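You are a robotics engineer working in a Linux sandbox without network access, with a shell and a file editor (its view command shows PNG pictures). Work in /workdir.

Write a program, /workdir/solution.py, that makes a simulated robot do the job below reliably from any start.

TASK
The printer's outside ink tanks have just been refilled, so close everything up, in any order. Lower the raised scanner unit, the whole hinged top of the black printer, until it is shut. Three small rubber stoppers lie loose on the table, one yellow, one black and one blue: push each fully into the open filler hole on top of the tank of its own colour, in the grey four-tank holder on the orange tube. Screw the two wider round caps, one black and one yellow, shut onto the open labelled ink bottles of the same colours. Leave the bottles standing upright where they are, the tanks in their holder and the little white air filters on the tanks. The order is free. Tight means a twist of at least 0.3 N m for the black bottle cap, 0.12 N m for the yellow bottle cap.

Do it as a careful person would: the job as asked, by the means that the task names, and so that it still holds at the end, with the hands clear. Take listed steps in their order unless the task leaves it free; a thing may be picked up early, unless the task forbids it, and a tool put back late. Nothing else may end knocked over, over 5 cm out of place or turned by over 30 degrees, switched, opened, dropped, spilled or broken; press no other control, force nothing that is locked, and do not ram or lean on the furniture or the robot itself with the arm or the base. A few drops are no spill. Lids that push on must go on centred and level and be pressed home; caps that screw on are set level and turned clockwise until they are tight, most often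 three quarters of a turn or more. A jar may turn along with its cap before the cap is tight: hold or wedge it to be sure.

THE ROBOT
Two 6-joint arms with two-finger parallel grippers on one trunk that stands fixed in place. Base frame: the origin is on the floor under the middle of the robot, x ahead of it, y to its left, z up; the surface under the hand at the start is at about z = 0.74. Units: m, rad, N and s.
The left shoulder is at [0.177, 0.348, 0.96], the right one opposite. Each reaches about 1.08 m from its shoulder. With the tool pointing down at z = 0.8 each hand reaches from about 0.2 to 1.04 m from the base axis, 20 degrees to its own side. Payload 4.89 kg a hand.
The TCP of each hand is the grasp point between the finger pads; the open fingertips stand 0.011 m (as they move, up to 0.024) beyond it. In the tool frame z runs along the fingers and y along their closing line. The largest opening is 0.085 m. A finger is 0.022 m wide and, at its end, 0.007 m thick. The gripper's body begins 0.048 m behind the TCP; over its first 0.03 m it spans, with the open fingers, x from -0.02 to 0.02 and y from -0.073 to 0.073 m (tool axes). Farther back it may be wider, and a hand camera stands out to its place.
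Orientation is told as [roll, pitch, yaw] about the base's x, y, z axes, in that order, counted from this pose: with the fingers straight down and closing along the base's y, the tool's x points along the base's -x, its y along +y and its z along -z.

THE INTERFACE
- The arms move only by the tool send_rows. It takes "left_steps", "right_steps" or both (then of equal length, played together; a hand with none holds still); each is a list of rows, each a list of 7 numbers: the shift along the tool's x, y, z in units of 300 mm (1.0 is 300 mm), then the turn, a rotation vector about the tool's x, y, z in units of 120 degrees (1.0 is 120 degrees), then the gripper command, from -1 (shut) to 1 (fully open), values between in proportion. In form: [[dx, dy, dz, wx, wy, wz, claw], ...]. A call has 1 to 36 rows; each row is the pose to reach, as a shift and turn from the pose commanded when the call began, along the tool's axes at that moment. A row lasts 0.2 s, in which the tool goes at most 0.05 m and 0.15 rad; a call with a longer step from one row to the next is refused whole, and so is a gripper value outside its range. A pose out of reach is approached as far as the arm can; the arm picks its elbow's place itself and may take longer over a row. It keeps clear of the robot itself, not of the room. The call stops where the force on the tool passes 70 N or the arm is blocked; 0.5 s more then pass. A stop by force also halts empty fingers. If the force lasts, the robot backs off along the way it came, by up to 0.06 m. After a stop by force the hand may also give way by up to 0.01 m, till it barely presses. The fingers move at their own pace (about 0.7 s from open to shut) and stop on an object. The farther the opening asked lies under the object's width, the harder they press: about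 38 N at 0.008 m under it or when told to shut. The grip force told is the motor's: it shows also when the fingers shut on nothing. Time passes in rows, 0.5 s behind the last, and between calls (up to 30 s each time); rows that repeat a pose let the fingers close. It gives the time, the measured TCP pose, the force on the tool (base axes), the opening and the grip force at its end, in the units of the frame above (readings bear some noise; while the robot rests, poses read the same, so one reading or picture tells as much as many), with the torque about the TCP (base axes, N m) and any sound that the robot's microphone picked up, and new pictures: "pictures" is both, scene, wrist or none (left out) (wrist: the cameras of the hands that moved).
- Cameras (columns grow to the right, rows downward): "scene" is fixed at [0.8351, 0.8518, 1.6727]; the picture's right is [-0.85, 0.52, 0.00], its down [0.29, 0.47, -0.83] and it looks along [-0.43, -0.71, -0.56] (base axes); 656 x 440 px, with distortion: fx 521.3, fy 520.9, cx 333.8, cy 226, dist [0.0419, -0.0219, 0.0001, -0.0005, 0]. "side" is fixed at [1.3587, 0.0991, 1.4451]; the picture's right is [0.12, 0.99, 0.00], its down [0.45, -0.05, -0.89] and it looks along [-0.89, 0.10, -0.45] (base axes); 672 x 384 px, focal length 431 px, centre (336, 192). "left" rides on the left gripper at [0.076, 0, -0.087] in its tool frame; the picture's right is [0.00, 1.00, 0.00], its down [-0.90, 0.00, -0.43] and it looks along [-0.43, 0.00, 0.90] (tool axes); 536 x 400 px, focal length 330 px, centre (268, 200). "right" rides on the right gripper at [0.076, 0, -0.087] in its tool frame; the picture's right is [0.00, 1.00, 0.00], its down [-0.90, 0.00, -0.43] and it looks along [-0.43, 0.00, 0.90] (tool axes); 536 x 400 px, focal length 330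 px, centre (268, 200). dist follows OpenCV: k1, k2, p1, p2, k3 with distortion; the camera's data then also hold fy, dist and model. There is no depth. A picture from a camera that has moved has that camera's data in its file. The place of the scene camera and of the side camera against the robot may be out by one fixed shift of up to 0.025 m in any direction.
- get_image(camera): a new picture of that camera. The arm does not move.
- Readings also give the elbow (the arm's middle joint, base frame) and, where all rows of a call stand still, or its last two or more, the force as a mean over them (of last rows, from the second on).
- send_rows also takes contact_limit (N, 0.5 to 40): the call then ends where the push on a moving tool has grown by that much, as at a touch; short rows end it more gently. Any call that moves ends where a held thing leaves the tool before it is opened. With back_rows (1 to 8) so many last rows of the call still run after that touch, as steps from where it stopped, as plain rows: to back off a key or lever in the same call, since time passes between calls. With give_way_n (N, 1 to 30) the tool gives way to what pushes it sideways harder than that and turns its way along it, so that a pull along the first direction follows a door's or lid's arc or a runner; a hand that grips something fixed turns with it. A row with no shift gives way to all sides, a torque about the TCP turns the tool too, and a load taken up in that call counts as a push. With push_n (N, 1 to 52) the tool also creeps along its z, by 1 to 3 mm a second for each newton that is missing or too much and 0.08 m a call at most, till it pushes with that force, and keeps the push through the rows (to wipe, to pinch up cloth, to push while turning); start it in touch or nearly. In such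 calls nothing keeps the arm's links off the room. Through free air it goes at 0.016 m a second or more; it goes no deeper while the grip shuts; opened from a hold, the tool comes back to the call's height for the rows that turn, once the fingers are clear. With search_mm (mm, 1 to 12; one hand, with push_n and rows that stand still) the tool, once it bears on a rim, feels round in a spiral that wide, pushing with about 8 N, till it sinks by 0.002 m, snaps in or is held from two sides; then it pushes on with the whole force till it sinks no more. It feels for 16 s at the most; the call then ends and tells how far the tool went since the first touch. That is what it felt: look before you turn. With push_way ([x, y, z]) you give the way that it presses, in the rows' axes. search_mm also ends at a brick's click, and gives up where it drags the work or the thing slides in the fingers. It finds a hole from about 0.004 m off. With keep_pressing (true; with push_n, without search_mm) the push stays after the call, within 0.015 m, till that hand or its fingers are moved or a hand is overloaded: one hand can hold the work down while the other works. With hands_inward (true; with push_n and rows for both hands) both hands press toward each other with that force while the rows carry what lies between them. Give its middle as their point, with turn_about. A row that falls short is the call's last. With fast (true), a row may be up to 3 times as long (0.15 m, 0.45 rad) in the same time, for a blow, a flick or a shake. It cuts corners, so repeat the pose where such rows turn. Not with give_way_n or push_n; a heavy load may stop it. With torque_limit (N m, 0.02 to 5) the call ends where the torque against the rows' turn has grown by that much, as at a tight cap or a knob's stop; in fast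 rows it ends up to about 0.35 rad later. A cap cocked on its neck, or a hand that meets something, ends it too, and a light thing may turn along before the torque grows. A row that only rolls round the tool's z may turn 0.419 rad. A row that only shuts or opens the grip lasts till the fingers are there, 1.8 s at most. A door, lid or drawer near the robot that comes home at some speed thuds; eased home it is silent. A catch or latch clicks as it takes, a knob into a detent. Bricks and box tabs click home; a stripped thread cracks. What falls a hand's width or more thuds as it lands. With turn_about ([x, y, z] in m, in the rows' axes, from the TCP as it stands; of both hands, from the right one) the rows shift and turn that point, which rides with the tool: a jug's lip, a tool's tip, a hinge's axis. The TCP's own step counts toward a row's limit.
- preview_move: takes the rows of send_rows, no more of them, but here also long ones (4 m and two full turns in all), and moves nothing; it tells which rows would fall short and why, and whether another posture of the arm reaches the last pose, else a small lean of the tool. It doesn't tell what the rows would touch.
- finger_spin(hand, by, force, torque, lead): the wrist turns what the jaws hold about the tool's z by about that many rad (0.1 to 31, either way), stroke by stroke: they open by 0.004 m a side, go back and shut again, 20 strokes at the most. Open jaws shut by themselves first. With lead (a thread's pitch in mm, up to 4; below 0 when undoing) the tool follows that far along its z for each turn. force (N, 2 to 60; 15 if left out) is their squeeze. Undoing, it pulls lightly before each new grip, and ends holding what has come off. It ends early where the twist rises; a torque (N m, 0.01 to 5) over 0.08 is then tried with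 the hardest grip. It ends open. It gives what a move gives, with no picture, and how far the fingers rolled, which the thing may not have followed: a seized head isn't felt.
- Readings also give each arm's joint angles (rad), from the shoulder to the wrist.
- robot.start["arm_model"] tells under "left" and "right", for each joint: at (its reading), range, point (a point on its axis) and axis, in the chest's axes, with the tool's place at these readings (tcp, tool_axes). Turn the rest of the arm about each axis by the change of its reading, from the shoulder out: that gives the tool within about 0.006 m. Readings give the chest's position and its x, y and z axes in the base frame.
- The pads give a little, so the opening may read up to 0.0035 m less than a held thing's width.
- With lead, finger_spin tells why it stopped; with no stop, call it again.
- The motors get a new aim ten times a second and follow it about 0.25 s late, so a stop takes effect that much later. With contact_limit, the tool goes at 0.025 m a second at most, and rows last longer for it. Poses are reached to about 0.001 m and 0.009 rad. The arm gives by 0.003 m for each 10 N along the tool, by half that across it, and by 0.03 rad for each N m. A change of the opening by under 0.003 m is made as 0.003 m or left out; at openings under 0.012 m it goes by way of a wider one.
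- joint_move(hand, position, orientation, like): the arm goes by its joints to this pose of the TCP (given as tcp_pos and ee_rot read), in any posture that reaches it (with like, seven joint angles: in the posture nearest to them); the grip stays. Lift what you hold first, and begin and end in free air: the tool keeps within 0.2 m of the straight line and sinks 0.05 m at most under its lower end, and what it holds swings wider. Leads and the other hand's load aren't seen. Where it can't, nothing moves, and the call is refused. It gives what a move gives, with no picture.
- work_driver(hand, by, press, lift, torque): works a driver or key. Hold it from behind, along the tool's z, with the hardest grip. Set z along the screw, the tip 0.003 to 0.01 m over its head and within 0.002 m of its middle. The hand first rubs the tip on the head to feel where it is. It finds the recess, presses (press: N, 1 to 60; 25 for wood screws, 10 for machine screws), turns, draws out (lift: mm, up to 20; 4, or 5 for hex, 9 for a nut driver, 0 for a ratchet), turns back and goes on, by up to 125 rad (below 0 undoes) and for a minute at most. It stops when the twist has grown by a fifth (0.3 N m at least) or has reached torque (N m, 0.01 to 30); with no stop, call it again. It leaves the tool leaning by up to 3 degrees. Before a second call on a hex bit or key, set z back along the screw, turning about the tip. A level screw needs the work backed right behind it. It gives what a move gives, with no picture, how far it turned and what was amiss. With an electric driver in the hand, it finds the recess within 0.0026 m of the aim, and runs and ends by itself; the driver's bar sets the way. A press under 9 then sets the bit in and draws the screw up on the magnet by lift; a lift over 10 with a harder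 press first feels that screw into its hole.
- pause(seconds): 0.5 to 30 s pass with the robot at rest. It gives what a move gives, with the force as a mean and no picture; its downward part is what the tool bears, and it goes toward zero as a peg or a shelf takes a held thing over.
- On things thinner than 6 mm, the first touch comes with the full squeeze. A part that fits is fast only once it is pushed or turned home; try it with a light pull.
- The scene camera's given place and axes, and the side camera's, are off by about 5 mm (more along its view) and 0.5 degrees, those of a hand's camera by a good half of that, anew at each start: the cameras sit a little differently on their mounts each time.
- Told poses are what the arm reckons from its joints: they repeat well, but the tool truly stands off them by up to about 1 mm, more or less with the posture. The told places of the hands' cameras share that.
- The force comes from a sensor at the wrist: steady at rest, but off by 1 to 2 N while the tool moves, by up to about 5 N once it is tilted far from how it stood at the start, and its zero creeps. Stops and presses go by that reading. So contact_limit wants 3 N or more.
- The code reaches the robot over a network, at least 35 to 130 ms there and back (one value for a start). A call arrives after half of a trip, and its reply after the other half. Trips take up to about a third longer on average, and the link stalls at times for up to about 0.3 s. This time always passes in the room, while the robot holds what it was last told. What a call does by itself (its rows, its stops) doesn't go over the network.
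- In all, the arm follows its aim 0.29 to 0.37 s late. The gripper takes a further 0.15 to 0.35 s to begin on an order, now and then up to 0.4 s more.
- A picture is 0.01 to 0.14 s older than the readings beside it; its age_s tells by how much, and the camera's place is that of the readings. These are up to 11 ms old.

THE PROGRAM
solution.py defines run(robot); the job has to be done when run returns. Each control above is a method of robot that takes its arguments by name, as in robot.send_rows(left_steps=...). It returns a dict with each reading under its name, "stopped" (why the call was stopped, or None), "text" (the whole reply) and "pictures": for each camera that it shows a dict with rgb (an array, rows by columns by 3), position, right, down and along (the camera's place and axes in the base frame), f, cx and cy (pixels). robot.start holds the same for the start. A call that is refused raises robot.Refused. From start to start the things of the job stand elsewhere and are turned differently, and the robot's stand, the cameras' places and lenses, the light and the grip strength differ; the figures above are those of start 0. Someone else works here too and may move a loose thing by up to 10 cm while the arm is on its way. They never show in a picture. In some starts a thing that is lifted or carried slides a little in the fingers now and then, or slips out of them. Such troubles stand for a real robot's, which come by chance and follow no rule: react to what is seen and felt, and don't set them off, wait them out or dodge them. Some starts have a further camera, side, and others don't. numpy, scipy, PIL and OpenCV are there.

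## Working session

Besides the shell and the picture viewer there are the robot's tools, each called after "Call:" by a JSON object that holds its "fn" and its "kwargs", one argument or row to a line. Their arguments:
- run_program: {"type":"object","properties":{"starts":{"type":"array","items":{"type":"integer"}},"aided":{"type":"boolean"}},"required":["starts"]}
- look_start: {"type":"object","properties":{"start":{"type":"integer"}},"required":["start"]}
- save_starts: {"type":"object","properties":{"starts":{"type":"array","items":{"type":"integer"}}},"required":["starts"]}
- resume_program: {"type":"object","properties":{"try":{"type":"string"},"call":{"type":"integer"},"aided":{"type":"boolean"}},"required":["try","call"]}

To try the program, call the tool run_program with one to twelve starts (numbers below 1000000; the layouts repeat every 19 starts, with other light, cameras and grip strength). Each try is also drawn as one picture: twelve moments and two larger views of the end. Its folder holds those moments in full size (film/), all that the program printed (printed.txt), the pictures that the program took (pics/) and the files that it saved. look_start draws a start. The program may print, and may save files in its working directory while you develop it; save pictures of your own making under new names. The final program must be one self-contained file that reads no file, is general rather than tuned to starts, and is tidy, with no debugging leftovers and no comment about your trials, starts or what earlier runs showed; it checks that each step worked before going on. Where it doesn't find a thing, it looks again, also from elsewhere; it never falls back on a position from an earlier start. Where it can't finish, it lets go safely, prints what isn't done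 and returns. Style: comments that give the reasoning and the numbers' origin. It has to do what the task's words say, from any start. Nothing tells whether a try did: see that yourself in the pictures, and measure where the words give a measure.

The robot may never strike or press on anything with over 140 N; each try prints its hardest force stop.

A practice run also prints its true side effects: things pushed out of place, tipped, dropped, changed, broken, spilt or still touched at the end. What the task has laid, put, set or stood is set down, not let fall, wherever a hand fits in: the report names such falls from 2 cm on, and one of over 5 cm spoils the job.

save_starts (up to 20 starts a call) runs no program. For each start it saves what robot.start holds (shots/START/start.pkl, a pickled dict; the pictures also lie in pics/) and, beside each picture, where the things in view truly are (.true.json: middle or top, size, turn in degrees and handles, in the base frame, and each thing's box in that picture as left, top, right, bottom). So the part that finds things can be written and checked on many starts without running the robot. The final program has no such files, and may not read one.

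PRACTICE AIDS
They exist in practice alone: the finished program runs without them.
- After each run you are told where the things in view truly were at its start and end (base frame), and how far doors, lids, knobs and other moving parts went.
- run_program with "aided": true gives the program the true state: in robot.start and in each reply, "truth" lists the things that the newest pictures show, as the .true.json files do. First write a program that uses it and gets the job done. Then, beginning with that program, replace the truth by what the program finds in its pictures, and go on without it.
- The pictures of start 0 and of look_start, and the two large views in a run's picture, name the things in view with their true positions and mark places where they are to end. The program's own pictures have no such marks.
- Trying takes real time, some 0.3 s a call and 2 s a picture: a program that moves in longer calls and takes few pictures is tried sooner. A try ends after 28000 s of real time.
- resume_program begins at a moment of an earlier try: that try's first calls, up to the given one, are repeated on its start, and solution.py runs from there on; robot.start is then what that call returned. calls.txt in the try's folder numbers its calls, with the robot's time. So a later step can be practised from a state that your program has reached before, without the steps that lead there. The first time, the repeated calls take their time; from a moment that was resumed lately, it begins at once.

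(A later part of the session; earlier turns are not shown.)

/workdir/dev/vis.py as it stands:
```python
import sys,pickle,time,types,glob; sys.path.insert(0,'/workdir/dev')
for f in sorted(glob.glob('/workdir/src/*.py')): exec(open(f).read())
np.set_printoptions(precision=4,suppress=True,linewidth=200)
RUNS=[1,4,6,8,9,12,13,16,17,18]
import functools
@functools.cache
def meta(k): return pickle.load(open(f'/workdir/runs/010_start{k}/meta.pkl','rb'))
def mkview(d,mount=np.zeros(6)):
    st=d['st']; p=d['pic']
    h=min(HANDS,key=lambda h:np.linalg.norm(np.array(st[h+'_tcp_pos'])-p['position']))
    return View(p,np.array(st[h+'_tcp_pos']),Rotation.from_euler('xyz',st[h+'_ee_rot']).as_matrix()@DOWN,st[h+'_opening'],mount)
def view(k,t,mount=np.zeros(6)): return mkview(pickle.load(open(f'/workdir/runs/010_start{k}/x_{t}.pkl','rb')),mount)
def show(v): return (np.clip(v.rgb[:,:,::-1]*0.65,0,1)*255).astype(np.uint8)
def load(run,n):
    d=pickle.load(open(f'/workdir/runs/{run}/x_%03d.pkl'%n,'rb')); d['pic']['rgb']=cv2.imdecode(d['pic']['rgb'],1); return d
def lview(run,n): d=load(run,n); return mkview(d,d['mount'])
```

Call:
{"fn": "run_program", "kwargs": {
  "starts": [67,68,69,70,71,72,73,74,75,76,77,78]
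}}

```text
start 67: the program ran to its end; ended at 520 s after 267 calls; force stops 0; side effects: none; picture: runs/044_start67/film.png
truly, at the start (base frame, m): scanner unit middle [0.954, 0.24, 0.987], turned to 31.3 degrees (shut 0.0, open 50.0); cyan tank stopper middle [0.33, -0.05, 0.748], turned -90.0 degrees; cyan ink tank middle [0.553, -0.052, 0.782], turned -90.0 degrees; yellow tank stopper middle [0.37, 0.02, 0.748], turned -90.0 degrees; yellow ink tank middle [0.508, -0.008, 0.782], turned -90.0 degrees; black tank stopper middle [0.39, -0.11, 0.748], turned -90.0 degrees; black ink tank middle [0.508, -0.052, 0.782], turned -90.0 degrees; black ink bottle middle [0.477, -0.268, 0.801], turned -46.0 degrees; yellow ink bottle middle [0.364, 0.244, 0.801], turned -104.0 degrees; spray bottle trigger middle [0.555, 0.587, 0.965], turned to -0.0 degrees (shut 0.0, open 20.0)
truly, at the end (base frame, m): scanner unit middle [0.919, 0.24, 0.91], turned to 0.2 degrees (shut 0.0, open 50.0); cyan tank stopper middle [0.554, -0.052, 0.825], turned -95.0 degrees; cyan ink tank middle [0.554, -0.052, 0.782], turned -90.0 degrees; yellow tank stopper middle [0.51, -0.008, 0.825], turned -95.0 degrees; yellow ink tank middle [0.51, -0.008, 0.782], turned -90.0 degrees; black tank stopper middle [0.509, -0.052, 0.825], turned -85.0 degrees; black ink tank middle [0.509, -0.052, 0.782], turned -90.0 degrees; black ink bottle middle [0.477, -0.268, 0.801], turned -46.0 degrees; yellow ink bottle middle [0.364, 0.243, 0.801], turned -104.0 degrees; spray bottle trigger middle [0.555, 0.587, 0.965], turned to -0.0 degrees (shut 0.0, open 20.0)
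truly, parts that move: scanner unit turns from 0 (shut) to 50 (open) degrees: 31.3 at the start, 0 to 31.3 on the way, 0.2 at the end; spray bottle trigger turns from 0 (shut) to 20 (open) degrees: -0 at the start, -0 to -0 on the way, -0 at the end; computer power button slides from 0 (shut) to 2 (open) mm: -0 at the start, -0 to -0 on the way, -0 at the end; start key slides from 0 (shut) to 1 (open) mm: -0 at the start, -0 to -0 on the way, -0 at the end; stop key slides from 0 (shut) to 1 (open) mm: -0 at the start, -0 to -0 on the way, -0 at the end; scan key slides from 0 (shut) to 1 (open) mm: -0 at the start, -0 to -0 on the way, -0 at the end; document lid turns from 0 (shut) to 100 (open) degrees: -0 at the start, -0 to -0 on the way, -0 at the end; minus key slides from 0 (shut) to 1 (open) mm: -0 at the start, -0 to -0 on the way, -0 at the end
All done.

start 68: the program ran to its end; ended at 514 s after 300 calls; force stops 0; side effects: none; picture: runs/044_start68/film.png
truly, at the start (base frame, m): scanner unit middle [1.004, 0.239, 0.987], turned to 31.3 degrees (shut 0.0, open 50.0); cyan tank stopper middle [0.38, -0.05, 0.748], turned -90.0 degrees; cyan ink tank middle [0.602, -0.052, 0.782], turned -90.0 degrees; yellow tank stopper middle [0.42, 0.02, 0.748], turned -90.0 degrees; yellow ink tank middle [0.558, -0.008, 0.782], turned -90.0 degrees; black tank stopper middle [0.44, -0.11, 0.748], turned -90.0 degrees; black ink tank middle [0.558, -0.052, 0.782], turned -90.0 degrees; black ink bottle middle [0.479, -0.258, 0.801], turned 37.0 degrees; yellow ink bottle middle [0.429, 0.357, 0.801], turned 8.0 degrees
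truly, at the end (base frame, m): scanner unit middle [0.969, 0.239, 0.91], turned to 0.2 degrees (shut 0.0, open 50.0); cyan tank stopper middle [0.603, -0.053, 0.825], turned -95.0 degrees; cyan ink tank middle [0.603, -0.053, 0.782], turned -90.0 degrees; yellow tank stopper middle [0.559, -0.008, 0.825], turned -96.0 degrees; yellow ink tank middle [0.559, -0.008, 0.782], turned -90.0 degrees; black tank stopper middle [0.559, -0.052, 0.825], turned -86.0 degrees; black ink tank middle [0.559, -0.052, 0.782], turned -90.0 degrees; black ink bottle middle [0.48, -0.258, 0.801], turned 36.0 degrees; yellow ink bottle middle [0.428, 0.356, 0.801], turned 9.0 degrees; spray bottle trigger middle [0.605, 0.587, 0.965], turned to -0.0 degrees (shut 0.0, open 20.0)
truly, parts that move: scanner unit turns from 0 (shut) to 50 (open) degrees: 31.3 at the start, 0.1 to 31.3 on the way, 0.2 at the end; spray bottle trigger turns from 0 (shut) to 20 (open) degrees: -0 at the start, -0 to -0 on the way, -0 at the end; computer power button slides from 0 (shut) to 2 (open) mm: -0 at the start, -0 to -0 on the way, -0 at the end; power key slides from 0 (shut) to 1 (open) mm: -0 at the start, -0 to -0 on the way, -0 at the end; copy key slides from 0 (shut) to 1 (open) mm: -0 at the start, -0 to -0 on the way, -0 at the end; document lid turns from 0 (shut) to 100 (open) degrees: -0 at the start, -0 to -0 on the way, -0 at the end; minus key slides from 0 (shut) to 1 (open) mm: -0 at the start, -0 to -0 on the way, -0 at the end; plus key slides from 0 (shut) to 1 (open) mm: -0 at the start, -0 to -0 on the way, -0 at the end
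All done.

start 69: the program ran to its end; ended at 480 s after 265 calls; force stops 0; side effects: none; picture: runs/044_start69/film.png
truly, at the start (base frame, m): scanner unit middle [1.054, 0.189, 0.987], turned to 31.3 degrees (shut 0.0, open 50.0); cyan tank stopper middle [0.43, -0.1, 0.748], turned -90.0 degrees; cyan ink tank middle [0.652, -0.102, 0.782], turned -90.0 degrees; yellow tank stopper middle [0.47, -0.03, 0.748], turned -90.0 degrees; yellow ink tank middle [0.608, -0.058, 0.782], turned -90.0 degrees; black tank stopper middle [0.49, -0.16, 0.748], turned -90.0 degrees; black ink tank middle [0.608, -0.102, 0.782], turned -90.0 degrees; black ink bottle middle [0.399, -0.408, 0.801], turned -47.0 degrees; yellow ink bottle middle [0.556, 0.336, 0.801], turned -4.0 degrees; spray bottle trigger middle [0.655, 0.537, 0.965], turned to -0.0 degrees (shut 0.0, open 20.0)
truly, at the end (base frame, m): scanner unit middle [1.019, 0.189, 0.91], turned to 0.2 degrees (shut 0.0, open 50.0); cyan tank stopper middle [0.653, -0.103, 0.825], turned -95.0 degrees; cyan ink tank middle [0.653, -0.103, 0.782], turned -90.0 degrees; yellow tank stopper middle [0.608, -0.059, 0.825], turned -94.0 degrees; yellow ink tank middle [0.608, -0.059, 0.782], turned -90.0 degrees; black tank stopper middle [0.609, -0.103, 0.825], turned -85.0 degrees; black ink tank middle [0.609, -0.103, 0.782], turned -90.0 degrees; black ink bottle middle [0.399, -0.407, 0.801], turned -47.0 degrees; yellow ink bottle middle [0.555, 0.336, 0.801], turned -4.0 degrees; spray bottle trigger middle [0.655, 0.537, 0.965], turned to -0.0 degrees (shut 0.0, open 20.0)
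truly, parts that move: scanner unit turns from 0 (shut) to 50 (open) degrees: 31.3 at the start, 0.1 to 31.3 on the way, 0.2 at the end; spray bottle trigger turns from 0 (shut) to 20 (open) degrees: -0 at the start, -0 to -0 on the way, -0 at the end; computer power button slides from 0 (shut) to 2 (open) mm: -0 at the start, -0 to -0 on the way, -0 at the end; start key slides from 0 (shut) to 1 (open) mm: -0 at the start, -0 to -0 on the way, -0 at the end; stop key slides from 0 (shut) to 1 (open) mm: -0 at the start, -0 to -0 on the way, -0 at the end; power key slides from 0 (shut) to 1 (open) mm: -0 at the start, -0 to -0 on the way, -0 at the end; control panel turns from 0 (shut) to 72 (open) degrees: 57 at the start, 56.9 to 57 on the way, 56.9 at the end; document lid turns from 0 (shut) to 100 (open) degrees: -0 at the start, -0 to -0 on the way, -0 at the end
All done.

start 70: the program ran to its end; ended at 556 s after 310 calls; force stops 0; side effects: none; picture: runs/044_start70/film.png
truly, at the start (base frame, m): scanner unit middle [1.004, 0.19, 0.987], turned to 31.3 degrees (shut 0.0, open 50.0); cyan tank stopper middle [0.38, -0.1, 0.748], turned -90.0 degrees; cyan ink tank middle [0.603, -0.102, 0.782], turned -90.0 degrees; yellow tank stopper middle [0.42, -0.03, 0.748], turned -90.0 degrees; yellow ink tank middle [0.558, -0.058, 0.782], turned -90.0 degrees; black tank stopper middle [0.44, -0.16, 0.748], turned -90.0 degrees; black ink tank middle [0.557, -0.102, 0.782], turned -90.0 degrees; black ink bottle middle [0.464, -0.307, 0.801], turned -77.0 degrees; yellow ink bottle middle [0.478, -0.063, 0.801], turned 169.0 degrees; spray bottle trigger middle [0.605, 0.537, 0.965], turned to -0.0 degrees (shut 0.0,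 open 20.0)
truly, at the end (base frame, m): scanner unit middle [0.969, 0.19, 0.91], turned to 0.2 degrees (shut 0.0, open 50.0); cyan tank stopper middle [0.603, -0.102, 0.825], turned -95.0 degrees; cyan ink tank middle [0.603, -0.102, 0.782], turned -90.0 degrees; yellow tank stopper middle [0.558, -0.058, 0.825], turned -95.0 degrees; yellow ink tank middle [0.558, -0.058, 0.782], turned -90.0 degrees; black tank stopper middle [0.559, -0.102, 0.825], turned -85.0 degrees; black ink tank middle [0.559, -0.102, 0.782], turned -90.0 degrees; black ink bottle middle [0.463, -0.307, 0.801], turned -76.0 degrees; yellow ink bottle middle [0.478, -0.063, 0.801], turned 168.0 degrees; spray bottle trigger middle [0.605, 0.537, 0.965], turned to -0.0 degrees (shut 0.0, open 20.0)
truly, parts that move: scanner unit turns from 0 (shut) to 50 (open) degrees: 31.3 at the start, 0.1 to 31.3 on the way, 0.2 at the end; spray bottle trigger turns from 0 (shut) to 20 (open) degrees: -0 at the start, -0 to -0 on the way, -0 at the end; computer power button slides from 0 (shut) to 2 (open) mm: -0 at the start, -0 to -0 on the way, -0 at the end; document lid turns from 0 (shut) to 100 (open) degrees: -0 at the start, -0 to -0 on the way, -0 at the end; minus key slides from 0 (shut) to 1 (open) mm: -0 at the start, -0 to -0 on the way, -0 at the end; copy key slides from 0 (shut) to 1 (open) mm: -0 at the start, -0 to -0 on the way, -0 at the end; plus key slides from 0 (shut) to 1 (open) mm: -0 at the start, -0 to -0 on the way, -0 at the end; test key slides from 0 (shut) to 1 (open) mm: -0 at the start, -0 to -0 on the way, -0 at the end
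All done.

start 71: the program ran to its end; ended at 1055 s after 554 calls; force stops 0; side effects: none; picture: runs/044_start71/film.png
truly, at the start (base frame, m): scanner unit middle [1.004, 0.189, 0.987], turned to 31.3 degrees (shut 0.0, open 50.0); cyan tank stopper middle [0.38, -0.1, 0.748], turned -90.0 degrees; cyan ink tank middle [0.602, -0.102, 0.782], turned -90.0 degrees; yellow tank stopper middle [0.42, -0.03, 0.748], turned -90.0 degrees; yellow ink tank middle [0.558, -0.058, 0.782], turned -90.0 degrees; black tank stopper middle [0.44, -0.16, 0.748], turned -90.0 degrees; black ink tank middle [0.558, -0.102, 0.782], turned -90.0 degrees; black ink bottle middle [0.445, -0.504, 0.801], turned -124.0 degrees; yellow ink bottle middle [0.468, 0.193, 0.801], turned -155.0 degrees; spray bottle trigger middle [0.605, 0.537, 0.965], turned to -0.0 degrees (shut 0.0, open 20.0)
truly, at the end (base frame, m): scanner unit middle [0.969, 0.189, 0.91], turned to 0.1 degrees (shut 0.0, open 50.0); cyan tank stopper middle [0.602, -0.104, 0.825], turned -95.0 degrees; cyan ink tank middle [0.602, -0.104, 0.782], turned -90.0 degrees; yellow tank stopper middle [0.559, -0.058, 0.825], turned -95.0 degrees; yellow ink tank middle [0.559, -0.058, 0.782], turned -90.0 degrees; black tank stopper middle [0.558, -0.102, 0.825], turned -85.0 degrees; black ink tank middle [0.558, -0.102, 0.782], turned -90.0 degrees; black ink bottle middle [0.444, -0.503, 0.801], turned -124.0 degrees; yellow ink bottle middle [0.468, 0.193, 0.801], turned -155.0 degrees; spray bottle trigger middle [0.605, 0.537, 0.965], turned to -0.0 degrees (shut 0.0, open 20.0)
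truly, parts that move: scanner unit turns from 0 (shut) to 50 (open) degrees: 31.3 at the start, 0.1 to 31.3 on the way, 0.1 at the end; spray bottle trigger turns from 0 (shut) to 20 (open) degrees: -0 at the start, -0 to -0 on the way, -0 at the end; stop key slides from 0 (shut) to 1 (open) mm: -0 at the start, -0 to -0 on the way, -0 at the end; scan key slides from 0 (shut) to 1 (open) mm: -0 at the start, -0 to -0 on the way, -0 at the end; control panel turns from 0 (shut) to 72 (open) degrees: 57 at the start, 56.9 to 57 on the way, 56.9 at the end; back key slides from 0 (shut) to 1 (open) mm: -0 at the start, -0 to -0 on the way, -0 at the end; start key slides from 0 (shut) to 1 (open) mm: -0 at the start, -0 to -0 on the way, -0 at the end; document lid turns from 0 (shut) to 100 (open) degrees: -0 at the start, -0 to -0 on the way, -0 at the end
the blue stopper: the left hand did not get to [ 0.431 -0.098  0.809]: stopped in row 4 (left hand): the held thing left the tool; the commanded pose is now the measured one
the blue stopper: the cyan stopper has slipped
the blue stopper: the left hand did not get to [ 0.43  -0.021  0.796]: stopped in row 22 (left hand): the held thing left the tool; the commanded pose is now the measured one
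the blue stopper: the left hand did not get to [ 0.43  -0.021  0.796]: stopped in row 15 (left hand): the held thing left the tool; the commanded pose is now the measured one
the blue stopper: the left hand did not get to [ 0.43  -0.021  0.796]: stopped in row 15 (left hand): the held thing left the tool; the commanded pose is now the measured one
the blue stopper: the left hand did not get to [ 0.606 -0.106  0.895]: stopped in row 5 (left hand): the held thing left the tool; the commanded pose is now the measured one
All done.

start 72: the program ran to its end; ended at 608 s after 400 calls; force stops 0; side effects: none; picture: runs/044_start72/film.png
truly, at the start (base frame, m): scanner unit middle [1.004, 0.189, 0.987], turned to 31.3 degrees (shut 0.0, open 50.0); cyan tank stopper middle [0.38, -0.1, 0.748], turned -90.0 degrees; cyan ink tank middle [0.602, -0.102, 0.782], turned -90.0 degrees; yellow tank stopper middle [0.42, -0.03, 0.748], turned -90.0 degrees; yellow ink tank middle [0.557, -0.058, 0.782], turned -90.0 degrees; black tank stopper middle [0.44, -0.16, 0.748], turned -90.0 degrees; black ink tank middle [0.557, -0.102, 0.782], turned -90.0 degrees; black ink bottle middle [0.535, -0.34, 0.801], turned -66.0 degrees; yellow ink bottle middle [0.509, 0.073, 0.801], turned -174.0 degrees
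truly, at the end (base frame, m): scanner unit middle [0.969, 0.189, 0.91], turned to 0.2 degrees (shut 0.0, open 50.0); cyan tank stopper middle [0.604, -0.103, 0.825], turned -95.0 degrees; cyan ink tank middle [0.604, -0.103, 0.782], turned -90.0 degrees; yellow tank stopper middle [0.559, -0.059, 0.825], turned -94.0 degrees; yellow ink tank middle [0.559, -0.059, 0.782], turned -90.0 degrees; black tank stopper middle [0.559, -0.103, 0.825], turned -85.0 degrees; black ink tank middle [0.559, -0.103, 0.782], turned -90.0 degrees; black ink bottle middle [0.534, -0.341, 0.801], turned -66.0 degrees; yellow ink bottle middle [0.508, 0.072, 0.801], turned -175.0 degrees; spray bottle trigger middle [0.605, 0.537, 0.965], turned to -0.0 degrees (shut 0.0, open 20.0)
truly, parts that move: scanner unit turns from 0 (shut) to 50 (open) degrees: 31.3 at the start, 0.1 to 31.3 on the way, 0.2 at the end; spray bottle trigger turns from 0 (shut) to 20 (open) degrees: -0 at the start, -0 to -0 on the way, -0 at the end; computer power button slides from 0 (shut) to 2 (open) mm: -0 at the start, -0 to -0 on the way, -0 at the end; document lid turns from 0 (shut) to 100 (open) degrees: -0 at the start, -0 to -0 on the way, -0 at the end; minus key slides from 0 (shut) to 1 (open) mm: -0 at the start, -0 to -0 on the way, -0 at the end; plus key slides from 0 (shut) to 1 (open) mm: -0 at the start, -0 to -0 on the way, -0 at the end; copy key slides from 0 (shut) to 1 (open) mm: -0 at the start, -0 to -0 on the way, -0 at the end; test key slides from 0 (shut) to 1 (open) mm: -0 at the start, -0 to -0 on the way, -0 at the end
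All done.

start 73: the program ran to its end; ended at 595 s after 338 calls; force stops 0; side effects: none; picture: runs/044_start73/film.png
truly, at the start (base frame, m): scanner unit middle [1.054, 0.19, 0.987], turned to 31.3 degrees (shut 0.0, open 50.0); cyan tank stopper middle [0.43, -0.1, 0.748], turned -90.0 degrees; cyan ink tank middle [0.653, -0.102, 0.782], turned -90.0 degrees; yellow tank stopper middle [0.47, -0.03, 0.748], turned -90.0 degrees; yellow ink tank middle [0.608, -0.058, 0.782], turned -90.0 degrees; black tank stopper middle [0.49, -0.16, 0.748], turned -90.0 degrees; black ink tank middle [0.608, -0.102, 0.782], turned -90.0 degrees; black ink bottle middle [0.518, -0.302, 0.801], turned -88.0 degrees; yellow ink bottle middle [0.492, 0.018, 0.801], turned -170.0 degrees
truly, at the end (base frame, m): scanner unit middle [1.018, 0.19, 0.91], turned to 0.1 degrees (shut 0.0, open 50.0); cyan tank stopper middle [0.654, -0.103, 0.825], turned -95.0 degrees; cyan ink tank middle [0.654, -0.103, 0.782], turned -90.0 degrees; yellow tank stopper middle [0.609, -0.059, 0.825], turned -95.0 degrees; yellow ink tank middle [0.609, -0.059, 0.782], turned -90.0 degrees; black tank stopper middle [0.609, -0.103, 0.825], turned -85.0 degrees; black ink tank middle [0.609, -0.103, 0.782], turned -90.0 degrees; black ink bottle middle [0.52, -0.303, 0.801], turned -89.0 degrees; yellow ink bottle middle [0.493, 0.016, 0.801], turned -171.0 degrees; spray bottle trigger middle [0.655, 0.537, 0.965], turned to -0.0 degrees (shut 0.0, open 20.0)
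truly, parts that move: scanner unit turns from 0 (shut) to 50 (open) degrees: 31.3 at the start, 0.1 to 31.3 on the way, 0.1 at the end; spray bottle trigger turns from 0 (shut) to 20 (open) degrees: -0 at the start, -0 to -0 on the way, -0 at the end; computer power button slides from 0 (shut) to 2 (open) mm: -0 at the start, -0 to -0 on the way, -0 at the end; document lid turns from 0 (shut) to 100 (open) degrees: -0 at the start, -0 to -0 on the way, -0 at the end; minus key slides from 0 (shut) to 1 (open) mm: -0 at the start, -0 to -0 on the way, -0 at the end; copy key slides from 0 (shut) to 1 (open) mm: -0 at the start, -0 to -0 on the way, -0 at the end; plus key slides from 0 (shut) to 1 (open) mm: -0 at the start, -0 to -0 on the way, -0 at the end; test key slides from 0 (shut) to 1 (open) mm: -0 at the start, -0 to -0 on the way, -0 at the end
the black stopper: the black stopper has slipped
All done.

start 74: the program ran to its end; ended at 527 s after 289 calls; force stops 0; side effects: none; picture: runs/044_start74/film.png
truly, at the start (base frame, m): scanner unit middle [0.954, 0.29, 0.987], turned to 31.3 degrees (shut 0.0, open 50.0); cyan tank stopper middle [0.33, 0.0, 0.748], turned -90.0 degrees; cyan ink tank middle [0.553, -0.002, 0.782], turned -90.0 degrees; yellow tank stopper middle [0.37, 0.07, 0.748], turned -90.0 degrees; yellow ink tank middle [0.508, 0.042, 0.782], turned -90.0 degrees; black tank stopper middle [0.39, -0.06, 0.748], turned -90.0 degrees; black ink tank middle [0.508, -0.002, 0.782], turned -90.0 degrees; black ink bottle middle [0.403, -0.264, 0.801], turned -5.0 degrees; yellow ink bottle middle [0.298, 0.145, 0.801], turned 42.0 degrees; spray bottle trigger middle [0.555, 0.637, 0.965], turned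 to -0.0 degrees (shut 0.0, open 20.0)
truly, at the end (base frame, m): scanner unit middle [0.919, 0.29, 0.91], turned to 0.2 degrees (shut 0.0, open 50.0); cyan tank stopper middle [0.553, -0.002, 0.825], turned -94.0 degrees; cyan ink tank middle [0.553, -0.002, 0.782], turned -90.0 degrees; yellow tank stopper middle [0.508, 0.042, 0.825], turned -94.0 degrees; yellow ink tank middle [0.508, 0.042, 0.782], turned -90.0 degrees; black tank stopper middle [0.509, -0.002, 0.825], turned -85.0 degrees; black ink tank middle [0.509, -0.002, 0.782], turned -90.0 degrees; black ink bottle middle [0.403, -0.264, 0.801], turned -5.0 degrees; yellow ink bottle middle [0.298, 0.144, 0.801], turned 41.0 degrees; spray bottle trigger middle [0.555, 0.637, 0.965], turned to -0.0 degrees (shut 0.0, open 20.0)
truly, parts that move: scanner unit turns from 0 (shut) to 50 (open) degrees: 31.3 at the start, 0 to 31.3 on the way, 0.2 at the end; spray bottle trigger turns from 0 (shut) to 20 (open) degrees: -0 at the start, -0 to -0 on the way, -0 at the end; computer power button slides from 0 (shut) to 2 (open) mm: -0 at the start, -0 to -0 on the way, -0 at the end; document lid turns from 0 (shut) to 100 (open) degrees: -0 at the start, -0 to -0 on the way, -0 at the end; minus key slides from 0 (shut) to 1 (open) mm: -0 at the start, -0 to -0 on the way, -0 at the end; copy key slides from 0 (shut) to 1 (open) mm: -0 at the start, -0 to -0 on the way, -0 at the end; plus key slides from 0 (shut) to 1 (open) mm: -0 at the start, -0 to -0 on the way, -0 at the end; test key slides from 0 (shut) to 1 (open) mm: -0 at the start, -0 to -0 on the way, -0 at the end
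All done.

start 75: the program ran to its end; ended at 531 s after 302 calls; force stops 0; side effects: none; picture: runs/044_start75/film.png
truly, at the start (base frame, m): scanner unit middle [0.904, 0.19, 0.987], turned to 31.3 degrees (shut 0.0, open 50.0); cyan tank stopper middle [0.28, -0.1, 0.748], turned -90.0 degrees; cyan ink tank middle [0.503, -0.102, 0.782], turned -90.0 degrees; yellow tank stopper middle [0.32, -0.03, 0.748], turned -90.0 degrees; yellow ink tank middle [0.458, -0.058, 0.782], turned -90.0 degrees; black tank stopper middle [0.34, -0.16, 0.748], turned -90.0 degrees; black ink tank middle [0.458, -0.102, 0.782], turned -90.0 degrees; black ink bottle middle [0.38, -0.253, 0.801], turned 167.0 degrees; yellow ink bottle middle [0.307, 0.225, 0.801], turned 135.0 degrees; spray bottle trigger middle [0.505, 0.537, 0.965], turned to -0.0 degrees (shut 0.0, open 20.0)
truly, at the end (base frame, m): scanner unit middle [0.868, 0.19, 0.91], turned to 0.1 degrees (shut 0.0, open 50.0); cyan tank stopper middle [0.504, -0.103, 0.825], turned -95.0 degrees; cyan ink tank middle [0.504, -0.103, 0.782], turned -90.0 degrees; yellow tank stopper middle [0.46, -0.059, 0.825], turned -95.0 degrees; yellow ink tank middle [0.46, -0.059, 0.782], turned -90.0 degrees; black tank stopper middle [0.459, -0.102, 0.825], turned -86.0 degrees; black ink tank middle [0.459, -0.102, 0.782], turned -90.0 degrees; black ink bottle middle [0.38, -0.254, 0.801], turned 167.0 degrees; yellow ink bottle middle [0.307, 0.225, 0.801], turned 135.0 degrees; spray bottle trigger middle [0.505, 0.537, 0.965], turned to -0.0 degrees (shut 0.0, open 20.0)
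truly, parts that move: scanner unit turns from 0 (shut) to 50 (open) degrees: 31.3 at the start, 0.1 to 31.3 on the way, 0.1 at the end; spray bottle trigger turns from 0 (shut) to 20 (open) degrees: -0 at the start, -0 to -0 on the way, -0 at the end; computer power button slides from 0 (shut) to 2 (open) mm: -0 at the start, -0 to -0 on the way, -0 at the end; stop key slides from 0 (shut) to 1 (open) mm: -0 at the start, -0 to -0 on the way, -0 at the end; power key slides from 0 (shut) to 1 (open) mm: -0 at the start, -0 to -0 on the way, -0 at the end; document lid turns from 0 (shut) to 100 (open) degrees: -0 at the start, -0 to -0 on the way, -0 at the end; minus key slides from 0 (shut) to 1 (open) mm: -0 at the start, -0 to -0 on the way, -0 at the end; copy key slides from 0 (shut) to 1 (open) mm: -0 at the start, -0 to -0 on the way, -0 at the end
All done.

start 76: the program ran to its end; ended at 478 s after 267 calls; force stops 0; side effects: none; picture: runs/044_start76/film.png
truly, at the start (base frame, m): scanner unit middle [0.954, 0.239, 0.987], turned to 31.3 degrees (shut 0.0, open 50.0); cyan tank stopper middle [0.33, -0.05, 0.748], turned -90.0 degrees; cyan ink tank middle [0.552, -0.052, 0.782], turned -90.0 degrees; yellow tank stopper middle [0.37, 0.02, 0.748], turned -90.0 degrees; yellow ink tank middle [0.508, -0.008, 0.782], turned -90.0 degrees; black tank stopper middle [0.39, -0.11, 0.748], turned -90.0 degrees; black ink tank middle [0.507, -0.052, 0.782], turned -90.0 degrees; black ink bottle middle [0.435, -0.183, 0.801], turned -84.0 degrees; yellow ink bottle middle [0.431, 0.138, 0.801], turned -127.0 degrees; air filter middle [0.519, -0.042, 0.83], turned -90.0 degrees
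truly, at the end (base frame, m): scanner unit middle [0.919, 0.239, 0.91], turned to 0.2 degrees (shut 0.0, open 50.0); cyan tank stopper middle [0.554, -0.053, 0.825], turned -95.0 degrees; cyan ink tank middle [0.554, -0.053, 0.782], turned -90.0 degrees; yellow tank stopper middle [0.509, -0.009, 0.825], turned -95.0 degrees; yellow ink tank middle [0.509, -0.009, 0.782], turned -90.0 degrees; black tank stopper middle [0.509, -0.053, 0.825], turned -85.0 degrees; black ink tank middle [0.509, -0.053, 0.782], turned -90.0 degrees; black ink bottle middle [0.436, -0.183, 0.801], turned -84.0 degrees; yellow ink bottle middle [0.431, 0.139, 0.801], turned -127.0 degrees
truly, parts that move: scanner unit turns from 0 (shut) to 50 (open) degrees: 31.3 at the start, 0.1 to 31.3 on the way, 0.2 at the end; spray bottle trigger turns from 0 (shut) to 20 (open) degrees: -0 at the start, -0 to -0 on the way, -0 at the end; computer power button slides from 0 (shut) to 2 (open) mm: -0 at the start, -0 to -0 on the way, -0 at the end; document lid turns from 0 (shut) to 100 (open) degrees: -0 at the start, -0 to -0 on the way, -0 at the end; minus key slides from 0 (shut) to 1 (open) mm: -0 at the start, -0 to -0 on the way, -0 at the end; copy key slides from 0 (shut) to 1 (open) mm: -0 at the start, -0 to -0 on the way, -0 at the end; plus key slides from 0 (shut) to 1 (open) mm: -0 at the start, -0 to -0 on the way, -0 at the end; test key slides from 0 (shut) to 1 (open) mm: -0 at the start, -0 to -0 on the way, -0 at the end
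All done.

start 77: the program ran to its end; ended at 630 s after 347 calls; force stops 0; side effects: none; picture: runs/044_start77/film.png
truly, at the start (base frame, m): scanner unit middle [0.954, 0.19, 0.987], turned to 31.3 degrees (shut 0.0, open 50.0); cyan tank stopper middle [0.33, -0.1, 0.748], turned -90.0 degrees; cyan ink tank middle [0.553, -0.102, 0.782], turned -90.0 degrees; yellow tank stopper middle [0.37, -0.03, 0.748], turned -90.0 degrees; yellow ink tank middle [0.508, -0.058, 0.782], turned -90.0 degrees; black tank stopper middle [0.39, -0.16, 0.748], turned -90.0 degrees; black ink tank middle [0.508, -0.102, 0.782], turned -90.0 degrees; black ink bottle middle [0.357, -0.483, 0.801], turned -66.0 degrees; yellow ink bottle middle [0.377, 0.326, 0.801], turned 31.0 degrees; spray bottle trigger middle [0.555, 0.537, 0.965], turned to -0.0 degrees (shut 0.0, open 20.0)
truly, at the end (base frame, m): scanner unit middle [0.918, 0.19, 0.91], turned to 0.1 degrees (shut 0.0, open 50.0); cyan tank stopper middle [0.553, -0.103, 0.825], turned -95.0 degrees; cyan ink tank middle [0.553, -0.103, 0.782], turned -90.0 degrees; yellow tank stopper middle [0.509, -0.06, 0.825], turned -96.0 degrees; yellow ink tank middle [0.509, -0.06, 0.782], turned -90.0 degrees; black tank stopper middle [0.509, -0.103, 0.825], turned -86.0 degrees; black ink tank middle [0.509, -0.103, 0.782], turned -90.0 degrees; black ink bottle middle [0.358, -0.484, 0.801], turned -65.0 degrees; yellow ink bottle middle [0.376, 0.326, 0.801], turned 31.0 degrees; spray bottle trigger middle [0.555, 0.537, 0.965], turned to -0.0 degrees (shut 0.0, open 20.0)
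truly, parts that move: scanner unit turns from 0 (shut) to 50 (open) degrees: 31.3 at the start, 0.1 to 31.3 on the way, 0.1 at the end; spray bottle trigger turns from 0 (shut) to 20 (open) degrees: -0 at the start, -0 to -0 on the way, -0 at the end; computer power button slides from 0 (shut) to 2 (open) mm: -0 at the start, -0 to -0 on the way, -0 at the end; control panel turns from 0 (shut) to 72 (open) degrees: 57 at the start, 56.9 to 57 on the way, 56.9 at the end; document lid turns from 0 (shut) to 100 (open) degrees: -0 at the start, -0 to -0 on the way, -0 at the end; minus key slides from 0 (shut) to 1 (open) mm: -0 at the start, -0 to -0 on the way, -0 at the end; copy key slides from 0 (shut) to 1 (open) mm: -0 at the start, -0 to -0 on the way, -0 at the end; plus key slides from 0 (shut) to 1 (open) mm: -0 at the start, -0 to -0 on the way, -0 at the end
the black stopper: the black stopper has slipped
All done.

start 78: the program ran to its end; ended at 535 s after 300 calls; force stops 0; side effects: none; picture: runs/044_start78/film.png
truly, at the start (base frame, m): scanner unit middle [1.004, 0.19, 0.987], turned to 31.3 degrees (shut 0.0, open 50.0); cyan tank stopper middle [0.38, -0.1, 0.748], turned -90.0 degrees; cyan ink tank middle [0.603, -0.102, 0.782], turned -90.0 degrees; yellow tank stopper middle [0.42, -0.03, 0.748], turned -90.0 degrees; yellow ink tank middle [0.558, -0.058, 0.782], turned -90.0 degrees; black tank stopper middle [0.44, -0.16, 0.748], turned -90.0 degrees; black ink tank middle [0.558, -0.102, 0.782], turned -90.0 degrees; black ink bottle middle [0.44, -0.451, 0.801], turned 130.0 degrees; yellow ink bottle middle [0.426, 0.031, 0.801], turned -120.0 degrees; spray bottle trigger middle [0.605, 0.537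, 0.965], turned to -0.0 degrees (shut 0.0, open 20.0)
truly, at the end (base frame, m): scanner unit middle [0.968, 0.19, 0.91], turned to 0.1 degrees (shut 0.0, open 50.0); cyan tank stopper middle [0.603, -0.102, 0.825], turned -95.0 degrees; cyan ink tank middle [0.603, -0.102, 0.782], turned -90.0 degrees; yellow tank stopper middle [0.559, -0.059, 0.825], turned -94.0 degrees; yellow ink tank middle [0.559, -0.059, 0.782], turned -90.0 degrees; black tank stopper middle [0.559, -0.103, 0.825], turned -85.0 degrees; black ink tank middle [0.559, -0.103, 0.782], turned -90.0 degrees; black ink bottle middle [0.442, -0.45, 0.801], turned 131.0 degrees; yellow ink bottle middle [0.427, 0.032, 0.801], turned -119.0 degrees; spray bottle trigger middle [0.605, 0.537, 0.965], turned to -0.0 degrees (shut 0.0, open 20.0)
truly, parts that move: scanner unit turns from 0 (shut) to 50 (open) degrees: 31.3 at the start, 0.1 to 31.3 on the way, 0.1 at the end; spray bottle trigger turns from 0 (shut) to 20 (open) degrees: -0 at the start, -0 to -0 on the way, -0 at the end; computer power button slides from 0 (shut) to 2 (open) mm: -0 at the start, -0 to -0 on the way, -0 at the end; document lid turns from 0 (shut) to 100 (open) degrees: -0 at the start, -0 to -0 on the way, -0 at the end; minus key slides from 0 (shut) to 1 (open) mm: -0 at the start, -0 to -0 on the way, -0 at the end; copy key slides from 0 (shut) to 1 (open) mm: -0 at the start, -0 to -0 on the way, -0 at the end; plus key slides from 0 (shut) to 1 (open) mm: -0 at the start, -0 to -0 on the way, -0 at the end; test key slides from 0 (shut) to 1 (open) mm: -0 at the start, -0 to -0 on the way, -0 at the end
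All done.
```

```bash
cd /workdir; ls runs/044_start67 runs/044_start67/film; cat dev/v13.py; cat runs/044_start71/printed.txt; tail -5 runs/044_start71/calls.txt
```

```text
runs/044_start67:
calls.txt
film
film.png
pics
printed.txt
solution.py

runs/044_start67/film:
00_0s.png
01_27s.png
02_50s.png
03_76s.png
04_101s.png
05_134s.png
06_167s.png
07_210s.png
08_273s.png
09_340s.png
10_423s.png
11_520s.png
exec(open('/workdir/dev/vis.py').read())
def crop(run,n,name,col):
    d=load(run,n); v=mkview(d,d['mount']); t=[t for t in d['truth'] if t['name']==name]
    if not t: return np.zeros((240,240,3),np.uint8)
    u,w=v.project(np.array(t[0]['centre'])).astype(int)
    im=cv2.copyMakeBorder(show(v),30,30,30,30,0)[w:w+60,u:u+60]
    im=cv2.resize(im,(240,240),interpolation=cv2.INTER_CUBIC); cv2.putText(im,f"{n} {t[0]['tilt']} {t[0]['yaw']}",(3,14),0,0.5,(0,0,255))
    o=outline_near(v,col,np.array(t[0]['centre'][:2]),0.02)
    if o is not None:
        for p in o: cv2.circle(im,tuple(((p-[u-30,w-30]+0.5)*4).astype(int)),1,(255,0,0),-1)
    return im
if __name__=='__main__':
  rows=[[crop('032_start24',n,'yellow tank stopper','yellow') for n in ns] for ns in ([268,270,272,280,297,299],[301,326,328,330,80,82])]
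  cv2.imwrite('/workdir/v/a.png',np.vstack([np.hstack(r) for r in rows]))
the blue stopper: the left hand did not get to [ 0.431 -0.098  0.809]: stopped in row 4 (left hand): the held thing left the tool; the commanded pose is now the measured one
the blue stopper: the cyan stopper has slipped
the blue stopper: the left hand did not get to [ 0.43  -0.021  0.796]: stopped in row 22 (left hand): the held thing left the tool; the commanded pose is now the measured one
the blue stopper: the left hand did not get to [ 0.43  -0.021  0.796]: stopped in row 15 (left hand): the held thing left the tool; the commanded pose is now the measured one
the blue stopper: the left hand did not get to [ 0.43  -0.021  0.796]: stopped in row 15 (left hand): the held thing left the tool; the commanded pose is now the measured one
the blue stopper: the left hand did not get to [ 0.606 -0.106  0.895]: stopped in row 5 (left hand): the held thing left the tool; the commanded pose is now the measured one
All done.
550 1046.8 s send_rows
551 1048.1 s send_rows
552 1049.7 s send_rows
553 1050.9 s send_rows
554 1055.2 s send_rows
```

View /workdir/runs/044_start71/film.png

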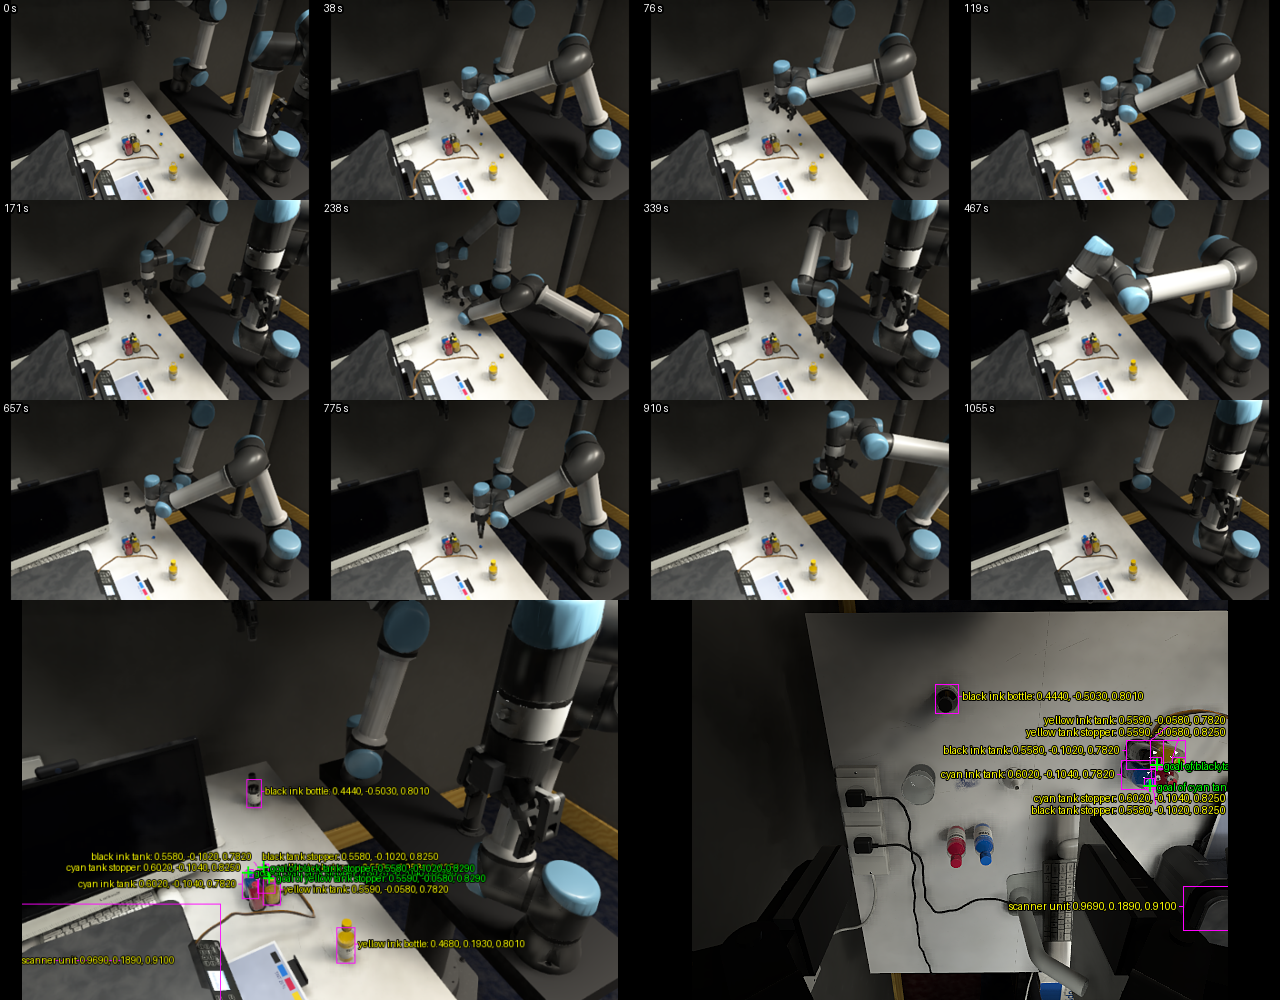

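```bash
cd /workdir; ls runs/044_start67/pics | head -8; ls runs/044_start67/pics | wc -l; ls runs/044_start67/pics | tail -4; python - <<'E'
import cv2,glob
for s in range(67,79):
    f=sorted(glob.glob(f'runs/044_start{s}/film/11_*'))[0]
    print(f,cv2.imread(f).shape)
E
cat runs/044_start67/pics/000_scene.json 2>/dev/null | head -40
```

```text
000_left.json
000_left.png
000_right.json
000_right.png
000_scene.json
000_scene.png
000_side.json
000_side.png
106
300_left.json
300_left.png
303_left.json
303_left.png
runs/044_start67/film/11_520s.png (400, 640, 3)
runs/044_start68/film/11_514s.png (400, 640, 3)
runs/044_start69/film/11_480s.png (400, 640, 3)
runs/044_start70/film/11_556s.png (400, 640, 3)
runs/044_start71/film/11_1055s.png (400, 640, 3)
runs/044_start72/film/11_608s.png (400, 640, 3)
runs/044_start73/film/11_595s.png (400, 640, 3)
runs/044_start74/film/11_527s.png (400, 640, 3)
runs/044_start75/film/11_531s.png (400, 640, 3)
runs/044_start76/film/11_478s.png (400, 640, 3)
runs/044_start77/film/11_630s.png (400, 640, 3)
runs/044_start78/film/11_535s.png (400, 640, 3)
{"position": [1.1824, 0.7138, 2.0386], "right": [-0.5089, 0.8608, 0.0], "down": [0.6573, 0.3885, -0.6458], "along": [-0.5559, -0.3286, -0.7635], "f": 562.3, "cx": 333.8, "cy": 226.0, "fy": 561.9, "dist": [0.0419, -0.0219, 0.0001, -0.0005, 0], "model": "radial", "age_s": 0.094}
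```

```bash
cd /workdir; cat > dev/ends.py <<'E'
import cv2,glob,json,numpy as np
B={67:((.477,-.268),(.364,.243),(.531,-.030)),68:((.48,-.258),(.428,.356),(.581,-.030)),69:((.399,-.407),(.555,.336),(.631,-.081)),
70:((.463,-.307),(.478,-.063),(.581,-.08)),71:((.444,-.503),(.468,.193),(.581,-.08)),72:((.534,-.341),(.508,.072),(.581,-.081)),
73:((.52,-.303),(.493,.016),(.631,-.081)),74:((.403,-.264),(.298,.144),(.531,.02)),75:((.38,-.254),(.307,.225),(.481,-.081)),
76:((.436,-.183),(.431,.139),(.531,-.031)),77:((.358,-.484),(.376,.326),(.531,-.081)),78:((.442,-.45),(.427,.032),(.581,-.081))}
tiles=[]
for s,ps in B.items():
    c=json.load(open(f'runs/044_start{s}/pics/000_scene.json'))
    im=cv2.imread(sorted(glob.glob(f'runs/044_start{s}/film/11_*'))[0])
    A=np.array([c['right'],c['down'],c['along']]); row=[]
    for p in ps:
        l=A@(np.array([*p,0.83])-c['position']); k=400/440
        u,v=320+k*c['f']*l[0]/l[2],200+k*c['f']*l[1]/l[2]
        h=int(0.085*k*c['f']/l[2]); u,v=int(u),int(v)
        t=cv2.copyMakeBorder(im,h,h,h,h,0)[v:v+2*h,u:u+2*h]
        t=cv2.resize(t,(170,170),interpolation=cv2.INTER_CUBIC); t=(255*(t/255.)**0.7).astype(np.uint8)
        cv2.putText(t,str(s),(3,14),0,0.5,(0,0,255)); row.append(t)
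    tiles.append(np.hstack(row))
cv2.imwrite('v/ends.png',np.vstack([np.hstack(tiles[i:i+3]) for i in range(0,12,3)]))
E
python dev/ends.py
```

```text
(no output)
```

View /workdir/v/ends.png

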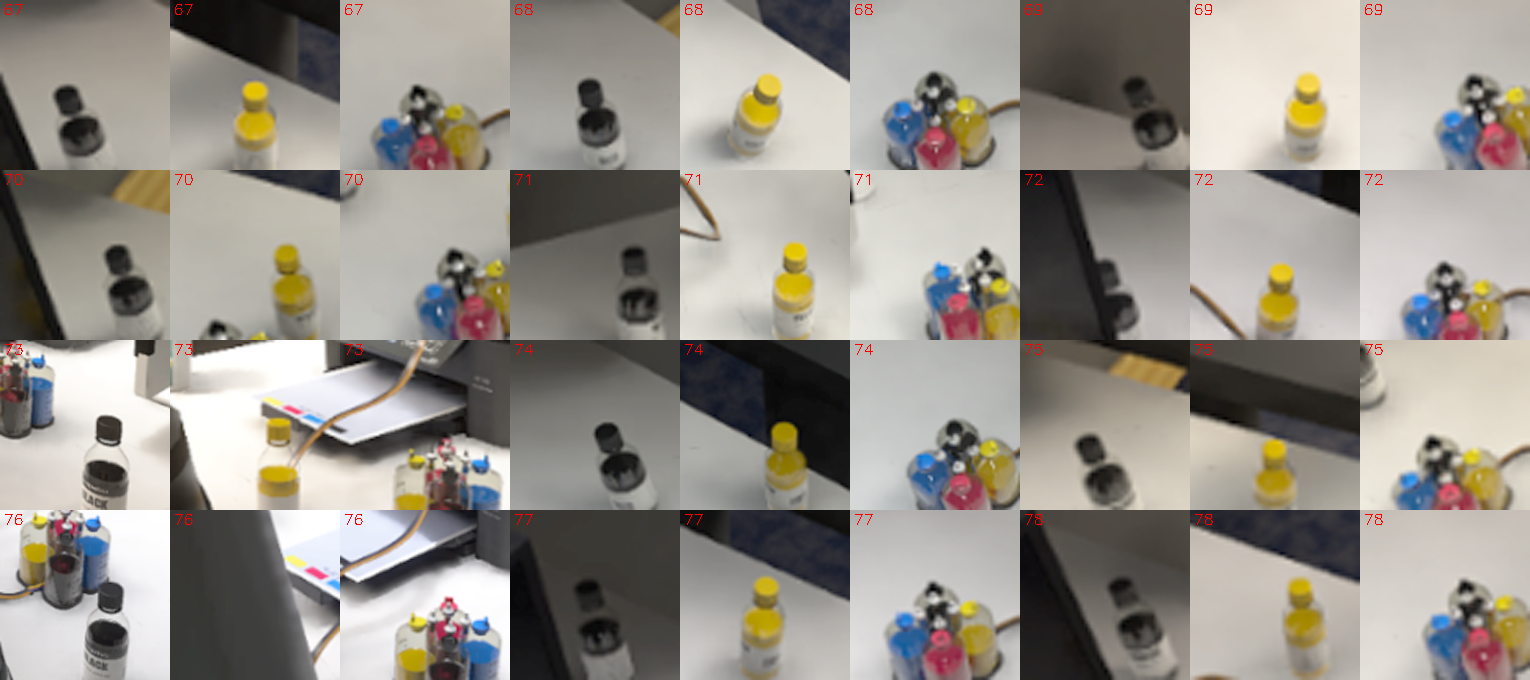

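```bash
cd /workdir; python - <<'E'
import cv2,glob,json,numpy as np
fs=sorted(glob.glob('runs/044_start76/pics/*_left.json'))[-2:]
ts=[]
for f in fs:
    c=json.load(open(f)); im=cv2.imread(f[:-4]+'png')
    l=np.array([c['right'],c['down'],c['along']])@(np.array([.431,.139,.85])-c['position'])
    print(f,c['cx']+c['f']*l[0]/l[2],c['cy']+c['f']*l[1]/l[2])
    ts.append(im)
cv2.imwrite('v/a.png',np.hstack(ts))
E
```

```text
runs/044_start76/pics/300_left.json 287.5003215596161 -213.84696199189347
runs/044_start76/pics/302_left.json 20.495785205930048 -213.47164664906632
```

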